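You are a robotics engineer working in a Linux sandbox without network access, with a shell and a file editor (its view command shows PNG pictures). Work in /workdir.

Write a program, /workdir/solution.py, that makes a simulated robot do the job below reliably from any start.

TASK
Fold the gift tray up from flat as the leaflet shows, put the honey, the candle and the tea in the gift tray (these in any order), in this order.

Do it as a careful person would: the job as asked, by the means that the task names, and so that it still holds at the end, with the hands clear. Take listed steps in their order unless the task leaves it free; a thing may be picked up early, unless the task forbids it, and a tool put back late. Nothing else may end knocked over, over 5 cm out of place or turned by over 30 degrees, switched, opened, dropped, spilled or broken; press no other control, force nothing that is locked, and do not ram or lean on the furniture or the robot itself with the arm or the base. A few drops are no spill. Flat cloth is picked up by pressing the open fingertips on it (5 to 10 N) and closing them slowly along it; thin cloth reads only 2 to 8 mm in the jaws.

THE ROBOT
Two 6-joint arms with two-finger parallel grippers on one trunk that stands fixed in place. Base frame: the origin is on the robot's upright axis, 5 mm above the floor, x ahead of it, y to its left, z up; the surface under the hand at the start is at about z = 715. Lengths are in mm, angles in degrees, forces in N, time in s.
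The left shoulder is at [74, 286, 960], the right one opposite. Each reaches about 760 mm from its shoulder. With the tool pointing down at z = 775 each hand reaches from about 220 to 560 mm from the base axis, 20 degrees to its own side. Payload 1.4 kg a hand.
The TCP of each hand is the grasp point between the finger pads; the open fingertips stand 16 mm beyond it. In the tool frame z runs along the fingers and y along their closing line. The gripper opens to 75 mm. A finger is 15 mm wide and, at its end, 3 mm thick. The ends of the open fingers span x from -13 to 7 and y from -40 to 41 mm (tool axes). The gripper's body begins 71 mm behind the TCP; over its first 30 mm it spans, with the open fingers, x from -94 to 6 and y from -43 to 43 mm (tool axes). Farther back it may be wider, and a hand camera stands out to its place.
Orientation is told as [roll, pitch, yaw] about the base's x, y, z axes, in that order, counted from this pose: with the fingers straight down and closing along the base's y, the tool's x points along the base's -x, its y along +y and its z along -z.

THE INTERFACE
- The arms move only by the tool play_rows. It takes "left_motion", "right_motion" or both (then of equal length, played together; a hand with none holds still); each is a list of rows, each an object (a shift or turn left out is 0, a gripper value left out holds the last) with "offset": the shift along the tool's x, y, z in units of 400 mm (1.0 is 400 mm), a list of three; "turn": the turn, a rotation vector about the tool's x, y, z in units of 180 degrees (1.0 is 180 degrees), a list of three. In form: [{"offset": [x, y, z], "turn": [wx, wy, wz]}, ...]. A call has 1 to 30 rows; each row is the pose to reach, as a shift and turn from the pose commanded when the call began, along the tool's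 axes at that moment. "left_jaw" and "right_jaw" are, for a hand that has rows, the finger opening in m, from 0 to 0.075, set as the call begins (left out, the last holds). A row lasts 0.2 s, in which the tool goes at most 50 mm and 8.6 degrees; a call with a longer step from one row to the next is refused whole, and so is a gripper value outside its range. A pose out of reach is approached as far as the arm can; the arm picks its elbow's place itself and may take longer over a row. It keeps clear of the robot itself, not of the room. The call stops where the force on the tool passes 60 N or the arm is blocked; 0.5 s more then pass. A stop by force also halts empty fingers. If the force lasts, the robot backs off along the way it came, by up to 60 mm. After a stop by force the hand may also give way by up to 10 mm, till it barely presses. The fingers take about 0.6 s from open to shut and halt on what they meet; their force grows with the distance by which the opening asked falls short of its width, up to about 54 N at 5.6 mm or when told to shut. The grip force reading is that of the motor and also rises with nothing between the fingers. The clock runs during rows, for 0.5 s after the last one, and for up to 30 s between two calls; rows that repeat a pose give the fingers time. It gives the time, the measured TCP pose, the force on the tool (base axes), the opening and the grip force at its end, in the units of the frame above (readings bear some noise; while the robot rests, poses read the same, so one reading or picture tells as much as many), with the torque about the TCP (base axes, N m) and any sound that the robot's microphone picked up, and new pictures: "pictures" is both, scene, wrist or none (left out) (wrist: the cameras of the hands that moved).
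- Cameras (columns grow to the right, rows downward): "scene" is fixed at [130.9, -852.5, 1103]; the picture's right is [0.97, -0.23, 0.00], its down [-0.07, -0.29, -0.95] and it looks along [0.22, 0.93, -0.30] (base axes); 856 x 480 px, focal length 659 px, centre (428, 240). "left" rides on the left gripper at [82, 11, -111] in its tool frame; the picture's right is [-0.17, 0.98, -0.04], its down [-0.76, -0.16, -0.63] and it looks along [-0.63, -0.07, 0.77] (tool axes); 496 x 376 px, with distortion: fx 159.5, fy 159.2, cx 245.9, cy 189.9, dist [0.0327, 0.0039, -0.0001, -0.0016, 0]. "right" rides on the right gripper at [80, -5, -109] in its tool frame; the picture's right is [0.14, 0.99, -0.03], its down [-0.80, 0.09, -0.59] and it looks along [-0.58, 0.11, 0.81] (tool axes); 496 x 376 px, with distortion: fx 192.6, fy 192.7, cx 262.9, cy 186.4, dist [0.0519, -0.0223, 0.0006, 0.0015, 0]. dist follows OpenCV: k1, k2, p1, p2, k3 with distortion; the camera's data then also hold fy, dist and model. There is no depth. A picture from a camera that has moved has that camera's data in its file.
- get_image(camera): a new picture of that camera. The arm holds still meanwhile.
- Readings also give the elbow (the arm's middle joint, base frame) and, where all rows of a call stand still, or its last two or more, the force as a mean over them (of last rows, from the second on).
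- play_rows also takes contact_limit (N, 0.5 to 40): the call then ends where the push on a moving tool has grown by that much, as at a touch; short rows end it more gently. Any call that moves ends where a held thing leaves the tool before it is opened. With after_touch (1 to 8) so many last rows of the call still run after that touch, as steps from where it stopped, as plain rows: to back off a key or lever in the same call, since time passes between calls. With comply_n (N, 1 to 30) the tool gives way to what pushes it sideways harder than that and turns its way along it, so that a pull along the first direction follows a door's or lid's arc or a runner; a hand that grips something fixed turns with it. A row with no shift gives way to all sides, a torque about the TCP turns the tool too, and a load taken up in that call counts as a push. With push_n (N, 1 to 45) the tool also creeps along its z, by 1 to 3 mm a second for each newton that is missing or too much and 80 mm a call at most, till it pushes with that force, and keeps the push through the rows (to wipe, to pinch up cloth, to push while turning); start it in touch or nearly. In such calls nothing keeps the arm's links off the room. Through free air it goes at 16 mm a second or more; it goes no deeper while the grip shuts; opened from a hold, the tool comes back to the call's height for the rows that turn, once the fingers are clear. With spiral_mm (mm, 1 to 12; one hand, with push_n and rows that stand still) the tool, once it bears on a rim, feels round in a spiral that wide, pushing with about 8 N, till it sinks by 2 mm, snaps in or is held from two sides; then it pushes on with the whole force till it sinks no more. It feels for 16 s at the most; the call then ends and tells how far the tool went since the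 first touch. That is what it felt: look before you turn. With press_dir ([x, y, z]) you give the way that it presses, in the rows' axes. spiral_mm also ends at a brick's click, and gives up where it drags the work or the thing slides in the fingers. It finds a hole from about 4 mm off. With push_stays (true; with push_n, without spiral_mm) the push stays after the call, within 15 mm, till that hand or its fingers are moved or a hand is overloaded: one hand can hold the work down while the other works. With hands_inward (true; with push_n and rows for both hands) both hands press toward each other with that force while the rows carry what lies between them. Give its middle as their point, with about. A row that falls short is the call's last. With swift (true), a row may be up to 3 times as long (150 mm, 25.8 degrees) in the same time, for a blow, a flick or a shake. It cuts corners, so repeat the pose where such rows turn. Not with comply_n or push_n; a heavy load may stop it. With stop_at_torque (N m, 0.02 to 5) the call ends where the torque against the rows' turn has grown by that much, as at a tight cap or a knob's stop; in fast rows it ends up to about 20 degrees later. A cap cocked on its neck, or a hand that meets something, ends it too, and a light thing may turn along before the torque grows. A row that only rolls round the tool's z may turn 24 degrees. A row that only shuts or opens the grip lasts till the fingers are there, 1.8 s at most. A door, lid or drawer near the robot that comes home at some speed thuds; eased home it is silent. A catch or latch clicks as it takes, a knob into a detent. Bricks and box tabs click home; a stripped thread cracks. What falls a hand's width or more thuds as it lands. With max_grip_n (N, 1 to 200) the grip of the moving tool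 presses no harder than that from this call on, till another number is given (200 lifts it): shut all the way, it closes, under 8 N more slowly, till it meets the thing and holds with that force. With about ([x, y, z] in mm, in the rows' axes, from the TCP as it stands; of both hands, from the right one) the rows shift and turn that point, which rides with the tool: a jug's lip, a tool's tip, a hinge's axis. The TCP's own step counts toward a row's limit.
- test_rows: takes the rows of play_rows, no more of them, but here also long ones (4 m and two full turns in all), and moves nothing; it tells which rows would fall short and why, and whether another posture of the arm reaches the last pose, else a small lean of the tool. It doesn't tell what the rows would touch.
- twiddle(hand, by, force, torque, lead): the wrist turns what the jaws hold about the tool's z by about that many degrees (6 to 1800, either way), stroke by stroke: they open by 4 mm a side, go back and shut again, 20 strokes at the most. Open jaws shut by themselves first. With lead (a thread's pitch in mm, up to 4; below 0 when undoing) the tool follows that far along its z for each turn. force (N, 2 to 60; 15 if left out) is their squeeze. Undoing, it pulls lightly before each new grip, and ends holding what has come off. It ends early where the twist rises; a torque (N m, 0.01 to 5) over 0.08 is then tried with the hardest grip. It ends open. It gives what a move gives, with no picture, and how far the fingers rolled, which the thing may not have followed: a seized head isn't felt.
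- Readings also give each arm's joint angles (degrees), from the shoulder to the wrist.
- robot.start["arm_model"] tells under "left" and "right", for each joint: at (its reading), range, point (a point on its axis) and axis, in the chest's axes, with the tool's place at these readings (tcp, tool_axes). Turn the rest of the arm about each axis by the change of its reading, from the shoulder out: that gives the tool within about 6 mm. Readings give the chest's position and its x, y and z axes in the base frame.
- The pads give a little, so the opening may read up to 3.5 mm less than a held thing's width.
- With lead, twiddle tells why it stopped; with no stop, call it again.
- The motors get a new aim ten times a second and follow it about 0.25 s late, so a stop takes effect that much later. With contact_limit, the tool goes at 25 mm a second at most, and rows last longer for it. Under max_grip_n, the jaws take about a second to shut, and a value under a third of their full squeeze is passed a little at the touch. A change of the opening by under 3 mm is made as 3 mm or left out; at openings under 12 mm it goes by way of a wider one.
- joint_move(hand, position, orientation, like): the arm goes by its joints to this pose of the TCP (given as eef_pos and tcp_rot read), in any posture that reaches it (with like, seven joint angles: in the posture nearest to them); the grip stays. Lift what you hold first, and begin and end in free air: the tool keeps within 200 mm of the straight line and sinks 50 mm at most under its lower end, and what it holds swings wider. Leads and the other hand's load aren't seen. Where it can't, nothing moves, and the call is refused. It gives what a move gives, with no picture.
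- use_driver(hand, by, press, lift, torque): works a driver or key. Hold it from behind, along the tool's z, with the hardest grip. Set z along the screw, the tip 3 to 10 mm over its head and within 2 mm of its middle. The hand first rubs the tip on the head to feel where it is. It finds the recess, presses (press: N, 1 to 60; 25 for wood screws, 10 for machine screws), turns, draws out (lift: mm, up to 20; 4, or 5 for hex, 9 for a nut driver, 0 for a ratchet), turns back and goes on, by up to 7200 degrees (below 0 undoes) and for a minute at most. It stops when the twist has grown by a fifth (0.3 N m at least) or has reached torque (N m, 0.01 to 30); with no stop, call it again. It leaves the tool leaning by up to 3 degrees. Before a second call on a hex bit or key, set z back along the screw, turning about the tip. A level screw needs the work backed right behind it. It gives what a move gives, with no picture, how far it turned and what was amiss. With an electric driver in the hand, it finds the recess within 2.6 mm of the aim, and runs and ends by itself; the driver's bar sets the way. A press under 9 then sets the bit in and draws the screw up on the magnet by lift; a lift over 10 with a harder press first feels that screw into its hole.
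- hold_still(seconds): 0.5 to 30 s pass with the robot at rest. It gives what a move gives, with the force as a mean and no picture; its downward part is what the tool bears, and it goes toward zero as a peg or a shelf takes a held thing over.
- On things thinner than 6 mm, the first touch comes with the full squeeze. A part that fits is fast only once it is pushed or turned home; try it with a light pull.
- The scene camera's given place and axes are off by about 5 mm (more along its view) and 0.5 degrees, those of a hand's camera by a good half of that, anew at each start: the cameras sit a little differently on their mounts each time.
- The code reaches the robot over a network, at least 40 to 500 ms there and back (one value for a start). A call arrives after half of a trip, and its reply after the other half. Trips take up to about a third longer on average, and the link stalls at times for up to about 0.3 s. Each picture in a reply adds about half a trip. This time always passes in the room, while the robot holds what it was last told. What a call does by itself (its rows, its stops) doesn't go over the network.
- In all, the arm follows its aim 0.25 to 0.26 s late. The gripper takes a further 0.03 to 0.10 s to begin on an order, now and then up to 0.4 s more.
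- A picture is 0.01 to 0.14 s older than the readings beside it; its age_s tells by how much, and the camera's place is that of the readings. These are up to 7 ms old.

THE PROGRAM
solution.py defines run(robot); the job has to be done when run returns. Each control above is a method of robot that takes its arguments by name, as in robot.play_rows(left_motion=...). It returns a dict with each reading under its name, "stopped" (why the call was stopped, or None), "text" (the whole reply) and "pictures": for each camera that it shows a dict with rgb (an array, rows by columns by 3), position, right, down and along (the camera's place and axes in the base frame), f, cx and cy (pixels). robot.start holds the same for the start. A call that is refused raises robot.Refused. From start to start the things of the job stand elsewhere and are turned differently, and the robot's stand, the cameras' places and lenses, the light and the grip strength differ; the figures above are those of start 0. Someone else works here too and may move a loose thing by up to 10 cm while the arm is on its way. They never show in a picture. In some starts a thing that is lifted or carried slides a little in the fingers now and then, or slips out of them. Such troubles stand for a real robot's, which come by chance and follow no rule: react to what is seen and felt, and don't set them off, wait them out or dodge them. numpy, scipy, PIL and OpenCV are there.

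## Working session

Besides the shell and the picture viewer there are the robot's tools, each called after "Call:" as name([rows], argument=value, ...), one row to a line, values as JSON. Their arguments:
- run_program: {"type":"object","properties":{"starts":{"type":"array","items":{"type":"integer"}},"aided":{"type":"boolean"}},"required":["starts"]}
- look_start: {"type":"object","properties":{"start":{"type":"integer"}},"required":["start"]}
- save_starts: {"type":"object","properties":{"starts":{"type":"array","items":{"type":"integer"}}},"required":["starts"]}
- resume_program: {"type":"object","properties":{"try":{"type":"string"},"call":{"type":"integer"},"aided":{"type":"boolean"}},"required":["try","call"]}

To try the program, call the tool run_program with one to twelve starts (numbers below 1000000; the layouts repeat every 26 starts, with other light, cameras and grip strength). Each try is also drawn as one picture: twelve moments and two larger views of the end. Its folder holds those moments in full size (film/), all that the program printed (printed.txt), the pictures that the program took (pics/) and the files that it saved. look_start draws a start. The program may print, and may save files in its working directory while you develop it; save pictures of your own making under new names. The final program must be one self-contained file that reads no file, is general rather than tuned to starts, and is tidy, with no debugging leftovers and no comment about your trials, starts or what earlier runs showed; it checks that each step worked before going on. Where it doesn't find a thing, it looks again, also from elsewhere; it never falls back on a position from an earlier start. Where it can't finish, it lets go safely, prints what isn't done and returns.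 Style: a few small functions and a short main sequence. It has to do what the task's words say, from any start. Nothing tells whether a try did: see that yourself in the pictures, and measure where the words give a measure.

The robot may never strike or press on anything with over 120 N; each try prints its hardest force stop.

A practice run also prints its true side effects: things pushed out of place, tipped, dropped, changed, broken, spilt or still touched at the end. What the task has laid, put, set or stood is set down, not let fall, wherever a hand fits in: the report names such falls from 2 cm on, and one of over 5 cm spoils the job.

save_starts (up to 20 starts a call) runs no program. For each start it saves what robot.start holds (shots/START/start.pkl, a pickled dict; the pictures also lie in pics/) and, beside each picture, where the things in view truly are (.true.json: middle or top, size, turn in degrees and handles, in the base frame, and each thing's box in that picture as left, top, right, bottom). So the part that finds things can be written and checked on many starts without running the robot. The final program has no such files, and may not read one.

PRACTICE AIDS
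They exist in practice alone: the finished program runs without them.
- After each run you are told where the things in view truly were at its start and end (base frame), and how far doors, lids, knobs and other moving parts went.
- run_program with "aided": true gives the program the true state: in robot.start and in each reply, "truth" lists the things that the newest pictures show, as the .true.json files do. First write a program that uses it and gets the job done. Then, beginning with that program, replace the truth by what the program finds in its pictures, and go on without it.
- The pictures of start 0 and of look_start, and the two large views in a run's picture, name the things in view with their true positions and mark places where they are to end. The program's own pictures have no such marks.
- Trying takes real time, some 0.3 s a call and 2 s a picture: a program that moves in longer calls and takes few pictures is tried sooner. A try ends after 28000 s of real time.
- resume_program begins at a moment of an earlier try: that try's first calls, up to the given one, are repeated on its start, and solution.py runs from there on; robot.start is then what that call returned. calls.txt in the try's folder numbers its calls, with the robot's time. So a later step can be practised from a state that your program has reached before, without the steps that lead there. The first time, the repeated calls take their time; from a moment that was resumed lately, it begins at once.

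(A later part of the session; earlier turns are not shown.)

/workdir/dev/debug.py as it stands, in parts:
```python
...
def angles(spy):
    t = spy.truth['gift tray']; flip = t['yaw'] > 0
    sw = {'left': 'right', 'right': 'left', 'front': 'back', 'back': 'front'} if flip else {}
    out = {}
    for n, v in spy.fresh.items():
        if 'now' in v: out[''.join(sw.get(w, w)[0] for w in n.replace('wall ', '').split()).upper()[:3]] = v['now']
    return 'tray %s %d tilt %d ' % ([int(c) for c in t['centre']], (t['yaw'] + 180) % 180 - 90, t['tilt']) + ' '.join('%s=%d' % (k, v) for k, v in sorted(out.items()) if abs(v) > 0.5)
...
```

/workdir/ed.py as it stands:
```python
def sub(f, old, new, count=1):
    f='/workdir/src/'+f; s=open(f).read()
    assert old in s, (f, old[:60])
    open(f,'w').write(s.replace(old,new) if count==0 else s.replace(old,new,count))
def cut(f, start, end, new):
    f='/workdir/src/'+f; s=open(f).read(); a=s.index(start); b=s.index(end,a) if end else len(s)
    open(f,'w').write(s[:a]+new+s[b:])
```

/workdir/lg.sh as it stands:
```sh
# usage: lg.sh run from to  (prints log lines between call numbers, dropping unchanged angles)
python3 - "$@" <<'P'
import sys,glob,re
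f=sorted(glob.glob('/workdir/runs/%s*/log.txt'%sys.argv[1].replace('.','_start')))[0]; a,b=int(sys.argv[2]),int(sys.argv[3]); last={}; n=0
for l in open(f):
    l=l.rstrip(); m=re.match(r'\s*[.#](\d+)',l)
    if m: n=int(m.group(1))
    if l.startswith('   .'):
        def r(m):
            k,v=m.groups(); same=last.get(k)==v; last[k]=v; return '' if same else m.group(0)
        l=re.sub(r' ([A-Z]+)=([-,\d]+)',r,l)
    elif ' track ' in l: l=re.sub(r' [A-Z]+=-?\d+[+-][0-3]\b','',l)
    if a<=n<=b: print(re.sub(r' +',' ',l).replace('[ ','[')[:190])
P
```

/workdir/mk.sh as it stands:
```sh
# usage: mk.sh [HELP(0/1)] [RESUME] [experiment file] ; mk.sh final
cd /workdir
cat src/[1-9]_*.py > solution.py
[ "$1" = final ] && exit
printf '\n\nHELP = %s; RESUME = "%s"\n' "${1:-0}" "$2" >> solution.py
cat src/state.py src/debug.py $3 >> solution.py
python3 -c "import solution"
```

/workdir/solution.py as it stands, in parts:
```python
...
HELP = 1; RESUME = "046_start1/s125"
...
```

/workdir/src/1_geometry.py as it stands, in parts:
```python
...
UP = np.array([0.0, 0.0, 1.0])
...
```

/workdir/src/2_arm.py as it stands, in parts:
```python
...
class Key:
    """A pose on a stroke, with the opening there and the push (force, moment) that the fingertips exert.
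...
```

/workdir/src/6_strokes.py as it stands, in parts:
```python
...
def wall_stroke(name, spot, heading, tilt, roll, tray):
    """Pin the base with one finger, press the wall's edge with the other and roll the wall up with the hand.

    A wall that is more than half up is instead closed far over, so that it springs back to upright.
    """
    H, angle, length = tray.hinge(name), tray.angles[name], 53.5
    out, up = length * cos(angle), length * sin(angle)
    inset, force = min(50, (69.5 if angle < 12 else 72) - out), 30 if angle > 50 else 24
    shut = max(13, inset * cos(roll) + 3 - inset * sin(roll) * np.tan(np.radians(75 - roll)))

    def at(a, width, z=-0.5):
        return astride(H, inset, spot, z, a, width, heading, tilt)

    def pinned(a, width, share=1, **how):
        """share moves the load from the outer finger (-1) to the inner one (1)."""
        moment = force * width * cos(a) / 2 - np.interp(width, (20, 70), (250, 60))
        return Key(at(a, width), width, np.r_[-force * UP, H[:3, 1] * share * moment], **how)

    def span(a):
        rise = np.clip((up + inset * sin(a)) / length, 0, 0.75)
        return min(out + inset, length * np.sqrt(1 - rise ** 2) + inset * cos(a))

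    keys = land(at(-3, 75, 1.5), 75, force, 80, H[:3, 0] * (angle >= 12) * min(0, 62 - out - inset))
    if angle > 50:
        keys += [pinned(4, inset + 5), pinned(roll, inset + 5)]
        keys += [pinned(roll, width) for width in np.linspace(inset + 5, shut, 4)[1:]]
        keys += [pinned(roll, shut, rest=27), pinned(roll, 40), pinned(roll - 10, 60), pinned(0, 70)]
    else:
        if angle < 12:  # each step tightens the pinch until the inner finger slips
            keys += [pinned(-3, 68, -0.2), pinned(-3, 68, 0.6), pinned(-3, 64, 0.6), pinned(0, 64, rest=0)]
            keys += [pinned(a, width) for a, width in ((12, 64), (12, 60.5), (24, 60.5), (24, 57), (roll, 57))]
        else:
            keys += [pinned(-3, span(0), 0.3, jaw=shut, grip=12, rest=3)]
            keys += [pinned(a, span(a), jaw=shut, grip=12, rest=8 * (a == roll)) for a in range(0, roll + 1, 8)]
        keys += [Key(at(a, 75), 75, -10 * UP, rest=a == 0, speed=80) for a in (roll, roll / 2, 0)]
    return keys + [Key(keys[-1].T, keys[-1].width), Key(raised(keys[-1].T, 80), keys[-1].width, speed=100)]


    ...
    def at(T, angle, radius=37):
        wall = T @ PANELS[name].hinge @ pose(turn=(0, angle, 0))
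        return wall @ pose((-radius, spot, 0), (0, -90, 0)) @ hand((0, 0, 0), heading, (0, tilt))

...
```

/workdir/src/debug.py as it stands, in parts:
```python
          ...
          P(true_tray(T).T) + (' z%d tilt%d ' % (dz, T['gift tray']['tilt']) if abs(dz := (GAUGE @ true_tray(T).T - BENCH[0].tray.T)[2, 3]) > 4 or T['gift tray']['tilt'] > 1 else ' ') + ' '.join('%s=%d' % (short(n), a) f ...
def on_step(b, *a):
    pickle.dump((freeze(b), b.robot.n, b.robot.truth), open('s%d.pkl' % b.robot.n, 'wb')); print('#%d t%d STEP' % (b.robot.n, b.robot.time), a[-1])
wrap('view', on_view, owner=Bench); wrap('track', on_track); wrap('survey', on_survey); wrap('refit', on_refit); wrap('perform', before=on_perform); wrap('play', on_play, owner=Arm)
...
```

Call:
resume_program(try="046_start1", call=125, aided=true)

```text
start 1: the program ran to its end; ended at 527 s after 161 calls; force stops 0; side effects: none; picture: runs/050_start1/film.png
truly, at the start (base frame, mm): gift tray middle [331.0, 6.0, 728.0], turned -126.0 degrees; honey middle [536.0, 274.0, 757.0], turned 123.0 degrees; gift tray inside top [334.0, 3.0, 729.0], turned -126.0 degrees; candle middle [203.0, -351.0, 762.0], turned 82.0 degrees; tea middle [441.0, -353.0, 762.0], turned 138.0 degrees; gift tray right back ear middle [328.0, -153.0, 728.0], turned to 0.0 degrees (shut 90.0, open 0.0); gift tray front wall middle [256.0, 61.0, 728.0], turned to 0.0 degrees (shut 90.0, open 0.0); gift tray right front ear middle [180.0, -44.0, 728.0], turned to 0.0 degrees (shut 90.0, open 0.0); gift tray right outer wall middle [254.0, -99.0, 728.0], turned to 0.0 degrees (shut 90.0, open 0.0); gift tray left front ear middle [333.0, 164.0, 728.0], turned to 0.0 degrees (shut 90.0, open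 0.0); gift tray left outer wall middle [408.0, 110.0, 728.0], turned to 0.0 degrees (shut 90.0, open 0.0); gift tray back wall middle [406.0, -50.0, 728.0], turned to 0.0 degrees (shut 90.0, open 0.0); gift tray right wall top middle [236.0, -123.0, 728.0], turned to 0.0 degrees (shut 90.0, open 0.0); gift tray right inner wall middle [219.0, -147.0, 728.0], turned to 0.0 degrees (shut 90.0, open 0.0); gift tray left wall top middle [425.0, 134.0, 728.0], turned to 0.0 degrees (shut 90.0, open 0.0); gift tray left back ear middle [481.0, 56.0, 728.0], turned to 0.0 degrees (shut 90.0, open 0.0)
truly, at the end (base frame, mm): gift tray middle [287.0, 1.0, 728.0], turned -95.0 degrees; honey middle [536.0, 274.0, 757.0], turned 123.0 degrees; gift tray inside top [291.0, 1.0, 729.0], turned -95.0 degrees; candle middle [203.0, -351.0, 762.0], turned 82.0 degrees; tea middle [441.0, -353.0, 762.0], turned 138.0 degrees; gift tray back wall middle [380.0, -8.0, 728.0], turned to 0.1 degrees (shut 90.0, open 0.0); gift tray left back ear middle [391.0, 121.0, 728.0], turned to 0.3 degrees (shut 90.0, open 0.0); gift tray left outer wall middle [300.0, 131.0, 728.0], turned to 0.1 degrees (shut 90.0, open 0.0); gift tray front wall middle [216.0, 8.0, 754.0], turned to 78.4 degrees (shut 90.0, open 0.0); gift tray left wall top middle [303.0, 160.0, 728.0], turned to -0.0 degrees (shut 90.0, open 0.0); gift tray right back ear middle [366.0, -136.0, 728.0], turned to 0.1 degrees (shut 90.0, open 0.0); gift tray left front ear middle [229.0, 137.0, 752.0], turned to 0.2 degrees (shut 90.0, open 0.0); gift tray left inner wall middle [305.0, 190.0, 728.0], turned to -0.0 degrees (shut 90.0, open 0.0); gift tray right outer wall middle [275.0, -128.0, 728.0], turned to 0.1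 degrees (shut 90.0, open 0.0); gift tray right wall top middle [272.0, -158.0, 728.0], turned to 0.0 degrees (shut 90.0, open 0.0); gift tray right front ear middle [204.0, -121.0, 752.0], turned to 0.2 degrees (shut 90.0, open 0.0)
truly, parts that move: gift tray right back ear turns from 90 (shut) to 0 (open) degrees: 0 at the start, 0 to 0.1 on the way, 0.1 at the end; gift tray front wall turns from 90 (shut) to 0 (open) degrees: 0 at the start, 0 to 78.5 on the way, 78.4 at the end; gift tray right front ear turns from 90 (shut) to 0 (open) degrees: 0 at the start, 0 to 0.2 on the way, 0.2 at the end; gift tray right outer wall turns from 90 (shut) to 0 (open) degrees: 0 at the start, 0 to 0.2 on the way, 0.1 at the end; gift tray left front ear turns from 90 (shut) to 0 (open) degrees: 0 at the start, 0 to 0.2 on the way, 0.2 at the end; gift tray left outer wall turns from 90 (shut) to 0 (open) degrees: 0 at the start, 0 to 0.3 on the way, 0.1 at the end; gift tray back wall turns from 90 (shut) to 0 (open) degrees: 0 at the start, -0.1 to 14.8 on the way, 0.1 at the end; gift tray right wall top turns from 90 (shut) to 0 (open) degrees: 0 at the start, 0 to 0 on the way, 0 at the end
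#172 BAD
END calls 286 time 526.9 cpu 6
```

```bash
cd /workdir && grep -E "RES|Error|TEXT|Setback" runs/050*/log.txt
```

```text
RES {} 0/68.9/4/374 1/66.1/13/374 11/64.4/4/363
RES {'rejaw': False} 0/68.6/5/363 1/66.1/14/362 -0/63.3/0/348
RES {'speed': 15} 0/67.5/0/346 0/66.4/12/346 14/65.8/8/346
RES {'force': 35} 0/68.9/5/340 1/68.3/22/340 15/67.5/18/340
RES {'w2': 0} 0/68.3/0/339 1/68.0/0/334
RES {'w2': 0, 'rejaw': False} 1/68.6/5/334 0/67.5/0/327
RES {'share': 1} 0/68.6/6/326 1/66.9/17/325 13/65.2/8/321
RES {'limit': 12, 'rejaw': False} 0/68.3/5/318 1/68.3/12/318 0/60.5/0/305
RES {'limit': 12, 'speed': 15} 0/68.3/5/305 1/68.0/12/305 14/67.2/18/305
RES {'limit': 7, 'rejaw': False} 0/68.3/0/303 1/67.2/11/303 11/66.1/4/295
RES {'limit': 14, 'force': 35} 0/68.3/0/290 0/67.8/14/290 14/66.9/16/290
```

```bash
cd /workdir && python3 - <<'E'
from ed import *
cut('6_strokes.py', "    else:\n        if angle < 12:  # each", "    return keys + [Key(keys[-1].T, keys[-1].width), Key(raised", '''    else:
        keys += [pinned(-3, 68, -0.2), pinned(-3, 68, 0.7)] if angle < 12 else []
        keys += [pinned(-3, span(0), 0.7, jaw=shut, grip=12, rest=3)]
        keys += [pinned(a, span(a), jaw=shut, grip=12, rest=8 * (a == roll)) for a in range(0, roll + 1, 8)]
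        keys += [Key(at(a, 75), 75, -10 * UP, rest=a == 0) for a in (roll, roll / 2, 0)]
''')
sub('6_strokes.py', "H[:3, 1] * share * moment], **how)", "H[:3, 1] * share * moment], speed=18, **how)")
sub('6_strokes.py', "    inset, force = min(50, (69.5 if angle < 12 else 72) - out), 30 if angle > 50 else 24\n", "    inset, force = min(50, (69.5 if angle < 12 else 72) - out), 30\n")
sub('debug.py', "def on_step(b, *a):\n", "STEPS = []\ndef on_step(b, *a):\n    STEPS.append((a[-1], round(b.tray.angles.get(a[-1], 0) / 8)))\n    if HELP and a[-1] != 'pack' and STEPS.count(STEPS[-1]) > 3 + 2 * ('outer' in a[-1]): raise RuntimeError('stuck')\n")
E
sh mk.sh 1 046_start1/s125
```

```text
(no output)
```

Call:
resume_program(try="046_start1", call=125, aided=true)

```text
start 1: the program ran to its end; ended at 1247 s after 477 calls; force stops 0; side effects: none; picture: runs/051_start1/film.png
truly, at the start (base frame, mm): gift tray middle [331.0, 6.0, 728.0], turned -126.0 degrees; honey middle [536.0, 274.0, 757.0], turned 123.0 degrees; gift tray inside top [334.0, 3.0, 729.0], turned -126.0 degrees; candle middle [203.0, -351.0, 762.0], turned 82.0 degrees; tea middle [441.0, -353.0, 762.0], turned 138.0 degrees; gift tray right back ear middle [328.0, -153.0, 728.0], turned to 0.0 degrees (shut 90.0, open 0.0); gift tray front wall middle [256.0, 61.0, 728.0], turned to 0.0 degrees (shut 90.0, open 0.0); gift tray right front ear middle [180.0, -44.0, 728.0], turned to 0.0 degrees (shut 90.0, open 0.0); gift tray right outer wall middle [254.0, -99.0, 728.0], turned to 0.0 degrees (shut 90.0, open 0.0); gift tray left front ear middle [333.0, 164.0, 728.0], turned to 0.0 degrees (shut 90.0, open 0.0); gift tray left outer wall middle [408.0, 110.0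, 728.0], turned to 0.0 degrees (shut 90.0, open 0.0); gift tray back wall middle [406.0, -50.0, 728.0], turned to 0.0 degrees (shut 90.0, open 0.0); gift tray right wall top middle [236.0, -123.0, 728.0], turned to 0.0 degrees (shut 90.0, open 0.0); gift tray right inner wall middle [219.0, -147.0, 728.0], turned to 0.0 degrees (shut 90.0, open 0.0); gift tray left wall top middle [425.0, 134.0, 728.0], turned to 0.0 degrees (shut 90.0, open 0.0); gift tray left back ear middle [481.0, 56.0, 728.0], turned to 0.0 degrees (shut 90.0, open 0.0)
truly, at the end (base frame, mm): gift tray middle [387.0, -2.0, 728.0], turned -92.0 degrees; honey middle [536.0, 274.0, 757.0], turned 123.0 degrees; gift tray inside top [391.0, -2.0, 729.0], turned -92.0 degrees; candle middle [203.0, -351.0, 762.0], turned 82.0 degrees; tea middle [441.0, -353.0, 762.0], turned 138.0 degrees; gift tray left inner wall middle [392.0, 150.0, 775.0], turned to 57.9 degrees (shut 90.0, open 0.0); gift tray left wall top middle [392.0, 153.0, 748.0], turned to 24.9 degrees (shut 90.0, open 0.0); gift tray right inner wall middle [380.0, -191.0, 728.0], turned to -0.0 degrees (shut 90.0, open 0.0); gift tray left front ear middle [348.0, 101.0, 758.0], turned to 85.6 degrees (shut 90.0, open 0.0); gift tray right wall top middle [381.0, -162.0, 728.0], turned to -0.1 degrees (shut 90.0, open 0.0); gift tray left outer wall middle [391.0, 126.0, 736.0], turned to 19.4 degrees (shut 90.0, open 0.0); gift tray right front ear middle [341.0, -103.0, 758.0], turned to 84.8 degrees (shut 90.0, open 0.0); gift tray right outer wall middle [382.0, -132.0, 728.0], turned to 0.1 degrees (shut 90.0, open 0.0); gift tray left back ear middle [435.0, 100.0, 759.0], turned to 81.8 degrees (shut 90.0, open 0.0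); gift tray right back ear middle [429.0, -116.0, 759.0], turned to 65.9 degrees (shut 90.0, open 0.0); gift tray front wall middle [315.0, 0.0, 754.0], turned to 79.1 degrees (shut 90.0, open 0.0)
truly, parts that move: gift tray right back ear turns from 90 (shut) to 0 (open) degrees: 0 at the start, -3.2 to 149.9 on the way, 65.9 at the end; gift tray front wall turns from 90 (shut) to 0 (open) degrees: 0 at the start, 0 to 82 on the way, 79.1 at the end; gift tray right front ear turns from 90 (shut) to 0 (open) degrees: 0 at the start, 0 to 152.9 on the way, 84.8 at the end; gift tray right outer wall turns from 90 (shut) to 0 (open) degrees: 0 at the start, 0 to 0.3 on the way, 0.1 at the end; gift tray left front ear turns from 90 (shut) to 0 (open) degrees: 0 at the start, 0 to 153.6 on the way, 85.6 at the end; gift tray left outer wall turns from 90 (shut) to 0 (open) degrees: 0 at the start, 0 to 94 on the way, 19.4 at the end; gift tray back wall turns from 90 (shut) to 0 (open) degrees: 0 at the start, 0 to 135.8 on the way, 75.6 at the end; gift tray right wall top turns from 90 (shut) to 0 (open) degrees: 0 at the start, -0.1 to 0 on the way, -0.1 at the end
#350 BAD
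#412 BAD
#472 BAD
#505 BAD
Not done: could not close the left end; the steps after it are left undone.
END calls 602 time 1247.2 cpu 64
```

```bash
cd /workdir && cat > ls.sh <<'E'
sh lg.sh "$@" | grep -v "^ \." | grep -v STEP | awk '/PLAN/{print; n=0; next} / track /{ if ($0 ~ /[A-Z]=/) print; next} {print}' | sed -E 's/ tilt0//; s/_stroke//g; s/np.float64//; s/array//' | cut -c1-140
E
sh ls.sh 051 0 9999
```

```text
#125 t274 PLAN 1.0 l wall ['back wall', -70, 90, 0, 40]
#144 t317 PLAN 1.0 l wall ['back wall', -35, 90, 0, 40]
#161 t358 PLAN 1.0 l wall ['back wall', 0, 90, 0, 40]
#177 t398 PLAN 1.0 l grip ['back wall', (79.41564023953067), -35, 90, -10]
#192 t434 PLAN 1.0 r hold [] + 1.0 l ear ['left front ear', 60, 45, ([0., 0.])]
#204 track (370,-9,-2) d[4.4 -0.9 -1.2] 2.3 FW=78-4 BW=77+4
#211 t478 PLAN 0.4 r hold [] + 1.0 l ear ['left back ear', 75, 0, ([12., 0.])]
#233 t529 PLAN 0.3 l hold [] + 1.0 r ear ['right front ear', -75, 0, ([0., 0.])]
#254 t579 PLAN 0.3 l hold [] + 1.0 r ear ['right back ear', -60, 0, ([0., 0.])]
#267 track (372,-4,-1) d[-0.4 2. 0.7] 2.8 LBE=75+6
#274 track (372,-4,-1) d[0.2 2.5 0.3] 2.8 LBE=74+7
#274 t626 PLAN 1.0 r hold [] + 1.0 l nudge ['left outer', 0, 90, 0, 5]
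#279 track (373,-4,-1) d[0.9 3.7 0.6] 2.8 LBE=74+4
#305 track (374,-6,-1) d[1.8 2.8 1. ] 2.4 LT=28-28 LI=0+32
#305 t681 PLAN 0.8 r hold [] + 1.0 l end ['left outer', 90, 0, 42]
#310 track (374,-5,-1) d[2.9 0.9 -0.1] 2.2 LT=28-28 LI=0+32
#319 track (375,-7,-1) d[1.1 0.7 -0.1] 1.7 LT=28-28 LI=0+31 RBE=77+5
#350 track (381,-3,0) d[1.1 1.7 0.6] 1.5 LBE=81-7 LO=52-5 LT=30+42 LI=66-39 RBE=67+15
#350 BAD
#350 t759 PLAN 0.6 r hold [] + 0.4 l end ['left outer', 90, 10, 42]
#382 track (382,-2,0) d[1.4 2.3 0.4] 2.1 LO=24-4 LT=29-19 LI=65+24 RBE=63+4
#382 t815 PLAN 0.7 r hold [] + 0.4 l end ['left outer', 90, 10, 42]
#384 track (382,-1,0) d[3. -1.2 0.6] 2.3 BW=77+4 LT=29-19 LI=65+24
#412 track (387,0,-3) d[1.1 1.4 0.7] 2.0 LO=23-16 LT=25+40 LI=59+31
#412 BAD
#412 t869 PLAN 1.0 l grip ['front wall', 78.3, 0, -90, 0]
#430 t916 PLAN 0.6 r hold [] + 0.9 l end ['left outer', 90, 10, 42]
#472 track (363,0,2) d[1.7 2.1 -1.7] 2.4 LFE=67+16 LO=18-15 LT=26+26 LI=61+29
#472 BAD
#472 t993 PLAN 0.8 r hold [] + 0.4 l end ['left outer', 90, 20, 28]
#505 track (371,3,-2) d[0.4 0. -0.1] 2.3 LFE=84-15 LO=18-9 LT=26+37 LI=61+28
#505 BAD
#505 t1053 PLAN 1.0 l grip ['front wall', 78.5, 0, -90, 0]
#523 t1100 PLAN 0.8 r hold [] + 1.0 l end ['left outer', 90, 0, 42]
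#565 track (380,-2,3) d[0.4 1.6 0.4] 2.0 LT=25+22 LI=60+54
#565 t1175 PLAN 1.0 r hold [] + 1.0 l end ['left outer', 90, 0, 42]
#567 track (380,-2,3) d[4.2 5. 0.6] 2.5 LT=25+22 LI=60+54
#598 track (388,-1,-2) d[-0.7 3.3 2. ] 2.1 LO=19-6 LT=24+18 LI=57+57
Not done: could not close the left end; the steps after it are left undone.
END calls 602 time 1247.2 cpu 64
```

```bash
cd /workdir && wc -l src/*.py && cat le.sh && sh le.sh 051 305 382 | cut -c1-260 | head -120
```

```text
   85 src/1_geometry.py
  214 src/2_arm.py
  133 src/3_model.py
  239 src/4_vision.py
  138 src/5_bench.py
  129 src/5_look.py
  242 src/6_strokes.py
  112 src/7_fold.py
  132 src/8_pack.py
   20 src/9_main.py
   76 src/debug.py
   34 src/state.py
 1554 total
sh lg.sh "$@" | grep -E "[LR][OTI]=|PLAN|TEXT|BAD|Trying|Done|END" | sed -E 's/ g [0-9.]+//; s/ [FB]W=[-+0-9]+//g' | cut -c1-130
#305 track (374,-6,-1) d[1.8 2.8 1. ] 2.4 tilt0 LT=28-28 LI=0+32
#305 t681 PLAN 0.8 r hold_stroke [] + 1.0 l end_stroke ['left outer', 90, 0, 42]
#310 track (374,-5,-1) d[2.9 0.9 -0.1] 2.2 tilt0 LT=28-28 LI=0+32
#319 track (375,-7,-1) d[1.1 0.7 -0.1] 1.7 tilt0 LT=28-28 LI=0+31 RBE=77+5
 .327 l [-3 187 26] err [-3 1 -1] F [2 2 -2] w 0.0 (375,-7,-1) LO=4 LT=39 LI=3
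 .328 l [-1 163 14] err [-1 0 2] F [1 3 1] w 0.0 (375,-7,-1) LO=8 LT=49 LI=5
 .329 l [-1 159 22] err [-1 4 -6] F [2 4 -3] w 0.0 (375,-7,-1) LO=18 LT=43 LI=3
 .330 l [-1 145 42] err [-1 4 -3] F [0 3 -1] w 0.0 (375,-7,-1) LO=43 LT=36 LI=1
 .331 l [-2 127 55] err [-2 3 0] F [-1 3 -1] w 0.0 (375,-7,-1) LBE=80 LO=65 LT=33
 .332 l [-1 109 61] err [-1 2 1] F [-4 3 1] w 0.0 (375,-7,-1) LFE=87 LBE=86 LO=81 RBE=76
 .333 l [-1 107 69] err [-1 4 1] F [-1 1 -2] w 0.0 (375,-7,-1) LO=80
 .334 l [-1 88 69] err [-1 5 2] F [-4 4 1] w 0.0 (375,-7,-1) LFE=99 LBE=98 LO=92 LT=39 LI=2
 .335 l [-1 97 64] err [-1 2 7] F [-2 0 4] w 65.0 (375,-7,-1) LFE=105 LBE=105 LO=93 LT=53 LI=10
 .336 l [-1 93 53] err [-1 -2 14] F [-1 0 7] w 65.0 (375,-7,-1) LFE=109 LBE=106 LT=48 LI=29 RBE=75
 .337 l [-1 84 51] err [-1 -4 28] F [-2 4 12] w 44.5 (376,-6,-1) LFE=110 LBE=104 LO=94 LT=35 LI=58
 .338 l [0 90 48] err [0 -3 31] F [-1 1 18] w 32.2 (376,-6,-1) LFE=99 LBE=96 LO=92 LT=13 LI=93 RBE=74
 .339 l [0 91 50] err [0 -4 32] F [-2 2 13] w 38.9 (376,-6,-1) LFE=96 LBE=95 LO=91 LT=20 LI=92
 .340 l [1 96 47] err [1 -1 28] F [3 -2 9] w 27.2 (377,-5,-1) LFE=89 LBE=89 LO=89 LT=23 LI=103 RBE=73
 .341 l [1 99 49] err [1 1 31] F [1 0 11] w 18.2 (377,-5,-1) LI=106 RBE=72
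 .342 l [1 99 49] err [1 0 32] F [2 0 12] w 15.1 (377,-5,-1) LT=21 LI=109
 .343 l [0 99 48] err [0 -3 33] F [-1 4 15] w 15.1 (378,-5,-1) LFE=91 LBE=91 LO=90 LT=24 RBE=71
 .344 l [1 100 48] err [1 -4 31] F [-2 2 13] w 14.6 (379,-4,0) LT=29 LI=111 RBE=70
 .345 l [1 103 47] err [1 -3 29] F [-2 2 11] w 14.3 (380,-4,0) LFE=89 LBE=89 LO=89 LT=36 LI=114 RBE=68
 .346 l [-1 101 22] err [-1 -7 3] F [3 -4 -1] w 40.3 (380,-3,0) LO=88 LT=45 LI=104 RBE=67
 .347 l [-1 97 19] err [0 -5 3] F [3 -4 0] w 36.4 (380,-3,0) LI=102
 .348 l [1 100 95] err [1 -3 4] F [0 0 -1] w 33.6 (380,-3,0) LFE=85 LBE=81 LO=52 LT=30 LI=66
#350 track (381,-3,0) d[1.1 1.7 0.6] 1.5 tilt0 LBE=81-7 LO=52-5 LT=30+42 LI=66-39 RBE=67+15
#350 BAD
#350 t759 PLAN 0.6 r hold_stroke [] + 0.4 l end_stroke ['left outer', 90, 10, 42]
 .362 l [-3 138 42] err [-2 -4 -4] F [-1 2 -2] w 0.0 (381,-2,0) LO=61 LT=29
 .363 l [-3 125 51] err [-3 1 -5] F [0 1 -2] w 0.0 (381,-2,0) LFE=87 LBE=86 LO=77
 .364 l [-3 112 60] err [-3 5 0] F [-4 2 1] w 0.0 (381,-2,0) LFE=89 LBE=90 LO=89
 .365 l [-1 107 66] err [-1 4 -2] F [0 0 -2] w 0.0 (381,-2,0) LFE=85 LBE=83 LO=70 LT=30
 .366 l [-3 85 67] err [-3 1 -1] F [-4 2 0] w 0.0 (381,-2,0) LBE=82 LO=67 LT=31 LI=70
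 .367 l [0 90 67] err [0 -5 9] F [0 -1 4] w 65.5 (381,-2,0) LBE=74 LO=43 LT=33 LI=80
 .368 l [0 92 64] err [0 -3 23] F [0 1 11] w 65.2 (381,-2,0) LBE=73 LO=40 LT=34 LI=81
 .369 l [-2 95 56] err [-2 7 32] F [-1 3 14] w 44.8 (381,-2,0) LBE=79 LO=43 RBE=66
 .370 l [-1 106 54] err [-1 14 36] F [5 0 20] w 28.0 (381,-2,0) LBE=75 LO=39 LT=35 RBE=62
 .371 l [-2 107 47] err [-2 12 28] F [-2 3 11] w 39.5 (381,-2,0) LBE=72 LO=33 LT=36 LI=82 RBE=61
 .373 l [-3 144 39] err [-2 46 21] F [4 6 7] w 4.5 (381,-2,0) LBE=62 LT=37 LI=84 RBE=64
 .374 l [-2 146 40] err [-2 46 22] F [5 4 8] w 5.3 (381,-2,0) LBE=64 LT=33 LI=85 RBE=65
 .375 l [-3 144 38] err [-3 42 22] F [0 10 7] w 4.8 (381,-2,0) LI=88
 .377 l [-3 142 39] err [-3 37 19] F [-3 9 4] w 3.6 (381,-2,0) LBE=69 LT=38 LI=87
 .378 l [-7 116 34] err [-7 9 14] F [4 -2 4] w 39.5 (382,-2,0) LFE=107 LBE=118 LO=12 LT=41 LI=97 RBE=63
 .379 l [-7 110 28] err [-7 7 11] F [4 -1 4] w 35.8 (382,-2,0) LFE=110 LBE=119 LO=17 LT=48 LI=110
 .380 l [1 105 90] err [1 2 -2] F [0 0 -2] w 35.6 (382,-2,0) LFE=85 LBE=81 LO=24 LT=29 LI=65
#382 track (382,-2,0) d[1.4 2.3 0.4] 2.1 tilt0 LO=24-4 LT=29-19 LI=65+24 RBE=63+4
#382 t815 PLAN 0.7 r hold_stroke [] + 0.4 l end_stroke ['left outer', 90, 10, 42]
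```

```bash
cd /workdir && cat src/6_strokes.py
```

```text
# ---------------------------------------------------------------- strokes

def astride(H, x, y, z, roll, width, heading, tilt):
    """The hand closing across the crease H, its inner fingertip at (x, y, z), rolled inwards about the crease."""
    return H @ pose((x, y, z), (0, roll, 0)) @ hand((-width / 2, 0, abs(tilt) / 10), heading, (0, tilt))


def land(T, width, force, height=90, aside=(0, 0, 0)):
    """Come down on T, from a little aside, and bear on it."""
    above = pose(aside) @ T
    return [Key(raised(above, height), width), Key(raised(above, 40), width, rest=0, speed=80),
            Key(raised(above, 9), width, rest=0, speed=80), Key(raised(T, 7), width, exact=True),
            Key(raised(T, -2), width, speed=25), Key(raised(T, -2), width, -force * UP, rest=2)]


def hold_stroke(spot, tray):
    """Bear on the base at one end and brace it against the hand that works at the other."""
    keys = land(tray.T @ spot, 0, 32)
    return keys + [Key(keys[-1].T, 0, keys[-1].push[:3] - 2 * np.sign(spot[1, 3]) * tray.T[:3, 1])]


def drag_stroke(route, spot, heading, tilt, tray):
    """Bear on the base and drag the tray along the route; this shifts it but cannot turn it."""
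    grip, way = hand((0, spot, 3), heading, (tilt, 0)), (route[-1] - tray.T)[:3, 3]
    slide = [Key(T @ grip, 0, 1.8 * way / norm(way) - 7 * UP, rest=0) for T in route]
    return land(tray.T @ grip, 0, 6) + slide + [Key(slide[-1].T, rest=3), Key(raised(slide[-1].T, 90), speed=100)]


def wall_stroke(name, spot, heading, tilt, roll, tray):
    """Pin the base with one finger, press the wall's edge with the other and roll the wall up with the hand.

    A wall that is more than half up is instead closed far over, so that it springs back to upright.
    """
    H, angle, length = tray.hinge(name), tray.angles[name], 53.5
    out, up = length * cos(angle), length * sin(angle)
    inset, force = min(50, (69.5 if angle < 12 else 72) - out), 30
    shut = max(13, inset * cos(roll) + 3 - inset * sin(roll) * np.tan(np.radians(75 - roll)))

    def at(a, width, z=-0.5):
        return astride(H, inset, spot, z, a, width, heading, tilt)

    def pinned(a, width, share=1, **how):
        """share moves the load from the outer finger (-1) to the inner one (1)."""
        moment = force * width * cos(a) / 2 - np.interp(width, (20, 70), (250, 60))
        return Key(at(a, width), width, np.r_[-force * UP, H[:3, 1] * share * moment], speed=18, **how)

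    def span(a):
        rise = np.clip((up + inset * sin(a)) / length, 0, 0.75)
        return min(out + inset, length * np.sqrt(1 - rise ** 2) + inset * cos(a))

    keys = land(at(-3, 75, 1.5), 75, force, 80, H[:3, 0] * (angle >= 12) * min(0, 62 - out - inset))
    if angle > 50:
        keys += [pinned(4, inset + 5), pinned(roll, inset + 5)]
        keys += [pinned(roll, width) for width in np.linspace(inset + 5, shut, 4)[1:]]
        keys += [pinned(roll, shut, rest=27), pinned(roll, 40), pinned(roll - 10, 60), pinned(0, 70)]
    else:
        keys += [pinned(-3, 68, -0.2), pinned(-3, 68, 0.7)] if angle < 12 else []
        keys += [pinned(-3, span(0), 0.7, jaw=shut, grip=12, rest=3)]
        keys += [pinned(a, span(a), jaw=shut, grip=12, rest=8 * (a == roll)) for a in range(0, roll + 1, 8)]
        keys += [Key(at(a, 75), 75, -10 * UP, rest=a == 0) for a in (roll, roll / 2, 0)]
    return keys + [Key(keys[-1].T, keys[-1].width), Key(raised(keys[-1].T, 80), keys[-1].width, speed=100)]


def grip_stroke(name, goal, route, spot, heading, tilt, tray):
    """Take a standing wall by its faces, move the tray along the route with it and turn the wall to goal."""
    def at(T, angle, radius=37):
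        wall = T @ PANELS[name].hinge @ pose(turn=(0, angle, 0))
        return wall @ pose((-radius, spot, 0), (0, -90, 0)) @ hand((0, 0, 0), heading, (0, tilt))

    now, shut = tray.angles[name], dict(jaw=0, grip=18)
    first, last = at(tray.T, now), at([tray.T, *route][-1], goal)
    keys = [Key(at(tray.T, now, 100), 45), Key(first, 45, exact=True), Key(first, 3, rest=3, **shut)]
    keys += [Key(at(T, now), 3, rest=0, **shut) for T in route]
    keys += [Key(last, 3, **shut) if route else Key(last, 3, -4 * UP, rest=10, **shut)]
    return keys + [Key(last, 50), Key(raised(last, -8), 30), Key(raised(last, 32), 30), Key(raised(last, 32), rest=2)]


def ear_stroke(name, heading, swivel, lean, tray):
    """Sweep an ear far round its crease with the shut fingers, so that it springs back to square."""
    H, angle, up = tray.hinge(name), tray.angles[name], np.sign(PANELS[name].corners[0, 1])
    low = fingers(0)[fingers(0)[:, 2] > -30]

    def at(a, off=0):
        s = (a + 25) / 181
        T = tray.T @ hand((0, 0, 0), heading + up * swivel * s, lean + 12 * s * (H[:3, 2] @ tray.T[:3, :2]))
        E = H @ pose(turn=(0, a, 0))
        bulge = (low[:, :3] @ T[:3, :3].T @ E[:3, 2] + low[:, 3]).max()
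        T[:3, 3] = apply(E, (-48, up * np.interp(a, (0, 65, 90, 150), (12, 26, 24, 14)), -1.5 - off - bulge))
        return T

    keys = [Key(raised(at(angle, 10), 70)), Key(at(angle, 10))]
    keys += [Key(at(a), rest=10 * (a == 156)) for a in np.linspace(angle, 156, 9)]
    return keys + [Key(at(115), rest=0), Key(at(78)), Key(raised(at(78), 65))]


def nudge_stroke(outer, spot, heading, tilt, lean, tray):
    """Press the shut fingers against the far edge of a flat end flap and curl it up by friction."""
    H, flat = tray.hinge(outer), tray.bent(dict.fromkeys(family(outer), 0))

    def at(a, off=0, z=0):
        E = flat.bent(dict(zip(family(outer), a * np.array([0.2, 0.4, 0.4])))).frame(family(outer)[-1])
        edge = apply(inv(H) @ E, (-52.2 - off, 0, 0))
        return astride(H, edge[0], spot, edge[2] + z, -lean - a / 5, 5, heading, tilt)

    keys = [Key(at(0, 7, 90)), Key(at(0, 7, 45), rest=0), Key(at(0, 7, 6), exact=True),
            Key(at(0, 7, -2), push=-3 * UP, speed=25), Key(at(0, 0, -2), push=H[:3, :3] @ (10, 0, -2), rest=2)]
    keys += [Key(at(a), push=(H @ pose(turn=(0, a, 0)))[:3, :3] @ (8, 0, 0.8 + a / 30), rest=1 + 6 * (a == 84))
             for a in range(12, 85, 12)]
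    return keys + [Key(at(84, 25)), Key(at(0, 30, 110), rest=3)]


def end_stroke(outer, heading, tilt, lean, tray):
    """Scoop a lifted end flap up and over the ears, tuck it down inside and squeeze it till its tabs snap in."""
    H = tray.hinge(outer)
    edge = min(-95, apply(inv(H) @ tray.frame(family(outer)[-1]), (-52.2, 0, -1.5))[0])
    scoop = [(x, z, -lean, 0) for x, z in ((edge - 15, 85), (edge - 15, 45), (edge - 15, 4), (edge + 9, 4), (-82, 26))]
    scoop += [(-60, 10, -lean, 0, 2.5), (-52, 26, -lean, 0, 2.5), (-38, 44, -28, 0, 2), (-20, 54, -22, 0, 1),
              (-4, 58, -18, 0), (0, 66, -18, 0), (20, 66, -15, 0)]
    tuck = [(40, 62, -12, 65), (40, 45, -12, 65), (38, 22, 0, 45), (25, 15, 0, 28), (27, 12, 16, 39)]
    squeeze = [(23, 13, 16, 34), (18, 14, 8, 25), (10, 15, 0, 12), (9, 13, 8, 15), (9, 13, 14, 20), (9, 13, 20, 24)]
    leave = [(16, 14, 10, 40), (18, 14, 0, 35), (18, 90, 0, 35)]

    def key(x, z, roll, width, force=0, **how):
        push = H[:3, :3] @ (-x, 0, -z) * force / np.hypot(x, z)  # towards the crease
        return Key(astride(H, x, 0, z, roll, width, heading, tilt), width, push, grip=25, exact=(x, z) == (edge - 15, 4), **how)

    if tray.angles[outer] > 80:
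        scoop, tuck = [], [(36, 90, 0, 55), (36, 20, 0, 55), tuck[-1]]
    return [key(*k) for k in scoop + tuck] + [key(*k, jaw=0, rest=2) for k in squeeze] + [key(*k) for k in leave]


# ---------------------------------------------------------------- plans: lists of (clearance, arm, stroke)

TILTS = (0, 10, -10, 20, -20)
SPOTS = (0, 35, -35, 70, -70)


def plan_wall(bench, name, tray):
    angle = tray.angles[name]
    variants = product(bench.arms, SPOTS, (90, -90), TILTS[:1 if angle < 5 else 5], (30, 26) if angle > 50 else (40, 32))
    options = [(abs(spot) / 600 + abs(tilt) / 50 - roll / 30, arm, partial(wall_stroke, name, spot, heading, tilt, roll))
               for arm, spot, heading, tilt, roll in variants]
    return [bench.choose(options, tray, family(name))]


def grips(bench, name, goal, route):
    return [(abs(spot) / 600 + abs(tilt) / 70, arm, partial(grip_stroke, name, goal, route, spot, heading, tilt))
            for arm, spot, heading, tilt in product(bench.arms, SPOTS, (90, -90), TILTS)]


def plan_upright(bench, name, tray):
    return [bench.choose(grips(bench, name, 96, []), tray, family(name))]


def with_holder(bench, arm, options, tray, skip):
    """Have the other arm hold the base down at its own end, as upright as the working arm lets it."""
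    def swept(choice):
        return np.vstack([choice[1].balls(key.T, key.width) for key in choice[2](tray)])

    holder = bench.other(arm)
    holds = [hand((x, y * holder.side, 3 + np.hypot(back, lean) / 7), heading, (back, lean * holder.side))
             for (x, back), (y, lean), heading in product(((0, 0), (0, -12), (20, -24)), ((62, 0), (62, 12), (55, 24)), range(-60, 61, 30))]
    upright = [(2 * norm(T[:2, 2]) - 0.6 * holder.bears_on(tray.T @ T), holder, partial(hold_stroke, T)) for T in holds]
    remote = [(apply(T, (-45, 0, -180)) @ (0.3, -holder.side, 0) / 300, holder, partial(hold_stroke, T)) for T in holds]
    job = bench.choose(options, tray, skip, swept(bench.choose(remote, tray))[-51:])
    return [bench.choose(upright, tray, (), swept(job)), job]


def plan_ear(bench, name, tray):
    end, wall, _ = name.split()
    arm, sense = bench.arms[end == "right"], np.sign(PANELS[name].corners[0, 1])
    leans = [(0, 0)] + [(size, way) for size in (12, 24) for way in range(0, 360, 45)]
    options = []
    for heading, swivel, (size, way) in product(range(-135, 136, 15), (0, 45), leans):
        angles = np.array([0, 90, 156, 156])
        askew = heading + sense * (swivel * angles / 156 - angles) - (0 if wall == "front" else 180)
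        leading = np.maximum(0, cos(askew) - 0.15).sum()  # the fingers' sloping side should trail
        options.append((size / 100 + swivel / 600 + leading / 4, arm,
                        partial(ear_stroke, name, heading, swivel, size * np.array([cos(way), sin(way)]))))
    return with_holder(bench, arm, options, tray, [name])


def plan_nudge(bench, outer, tray):
    arm = bench.arms["right" in outer]
    options = [(abs(spot) / 200 + abs(tilt) / 50 + lean / 50, arm, partial(nudge_stroke, outer, spot, heading, tilt, lean))
               for spot, heading, tilt, lean in product((0, 10, -10), (90, -90), TILTS, (5, 15))]
    return with_holder(bench, arm, options, tray, family(outer))


def plan_end(bench, outer, tray):
    arm = bench.arms["right" in outer]
    options = [(abs(tilt) / 50 - lean / 40, arm, partial(end_stroke, outer, heading, tilt, lean))
               for heading, tilt, lean in product((90, -90), TILTS, (42, 35, 28))]
    return with_holder(bench, arm, options, tray, [name for name in PANELS if arm.name in name])


def plan_move(bench, route, tray):
    """Move the tray by a standing wall, or else by dragging it."""
    if tray.standing():
        return max(([bench.choose(grips(bench, wall, tray.angles[wall], route), tray, PANELS)]
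                    for wall in tray.standing()), key=ease)
    options = [(abs(spot) / 200 + abs(tilt) / 60, arm, partial(drag_stroke, route, spot, heading, tilt))
               for arm, spot, heading, tilt in product(bench.arms, (0, 40, -40), range(-90, 91, 30), (0, -15, -30))]
    return [bench.choose(options, tray)]


def ease(plan):
    return min(clearance for clearance, _, _ in plan)


def awkwardness(T):
    """How far a pose of the tray is from the one that both arms reach best."""
    return norm(((T[0, 3] - 385) / 40, T[1, 3] / 150, bearing(T[:3, 0]) / 14))


def routes(bench):
    """Ways to unlike poses on which the tray touches nothing and stays on the table, the handiest first."""
    tray = bench.tray
    rim, body = (apply(inv(tray.T), tray.rim(names)) for names in (PANELS, WALLS))

    def room(T):
        balls = np.c_[apply(T, rim), np.zeros(len(rim))]
        on_table = (apply(T, body) @ bench.brink[:3]).min() + bench.brink[3]
        return np.array([thing.gap(balls) for thing in bench.things.values()] + [on_table + 18])

    needed = np.minimum(room(tray.T) - 2, 18)
    moves = sorted(product((-15, 0, 15), (-20, 0, 20), (-6, 0, 6) if tray.standing() else (0,)), key=np.count_nonzero)
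    found, seen = [((0, 0, 0), [tray.T])], {(0, 0, 0)}
    for (x, y, a), route in found:
        for cell in [(x + dx, y + dy, a + da) for dx, dy, da in moves]:
            if cell not in seen and abs(cell[0]) <= 135 and abs(cell[1]) <= 180 and abs(cell[2]) <= 54:
                seen.add(cell)
                T = pose((*cell[:2], 0)) @ tray.T @ pose(turn=(0, 0, cell[2]))
                if (room(T) >= needed).all():
                    found.append((cell, route + [T]))
    given = []
    for cell, route in sorted(found, key=lambda f: awkwardness(f[1][-1]) + norm(f[0][:2]) / 150):
        if all((np.abs(np.subtract(cell, other)) > (20, 25, 7)).any() for other in given):
            given.append(cell)
            yield route
```

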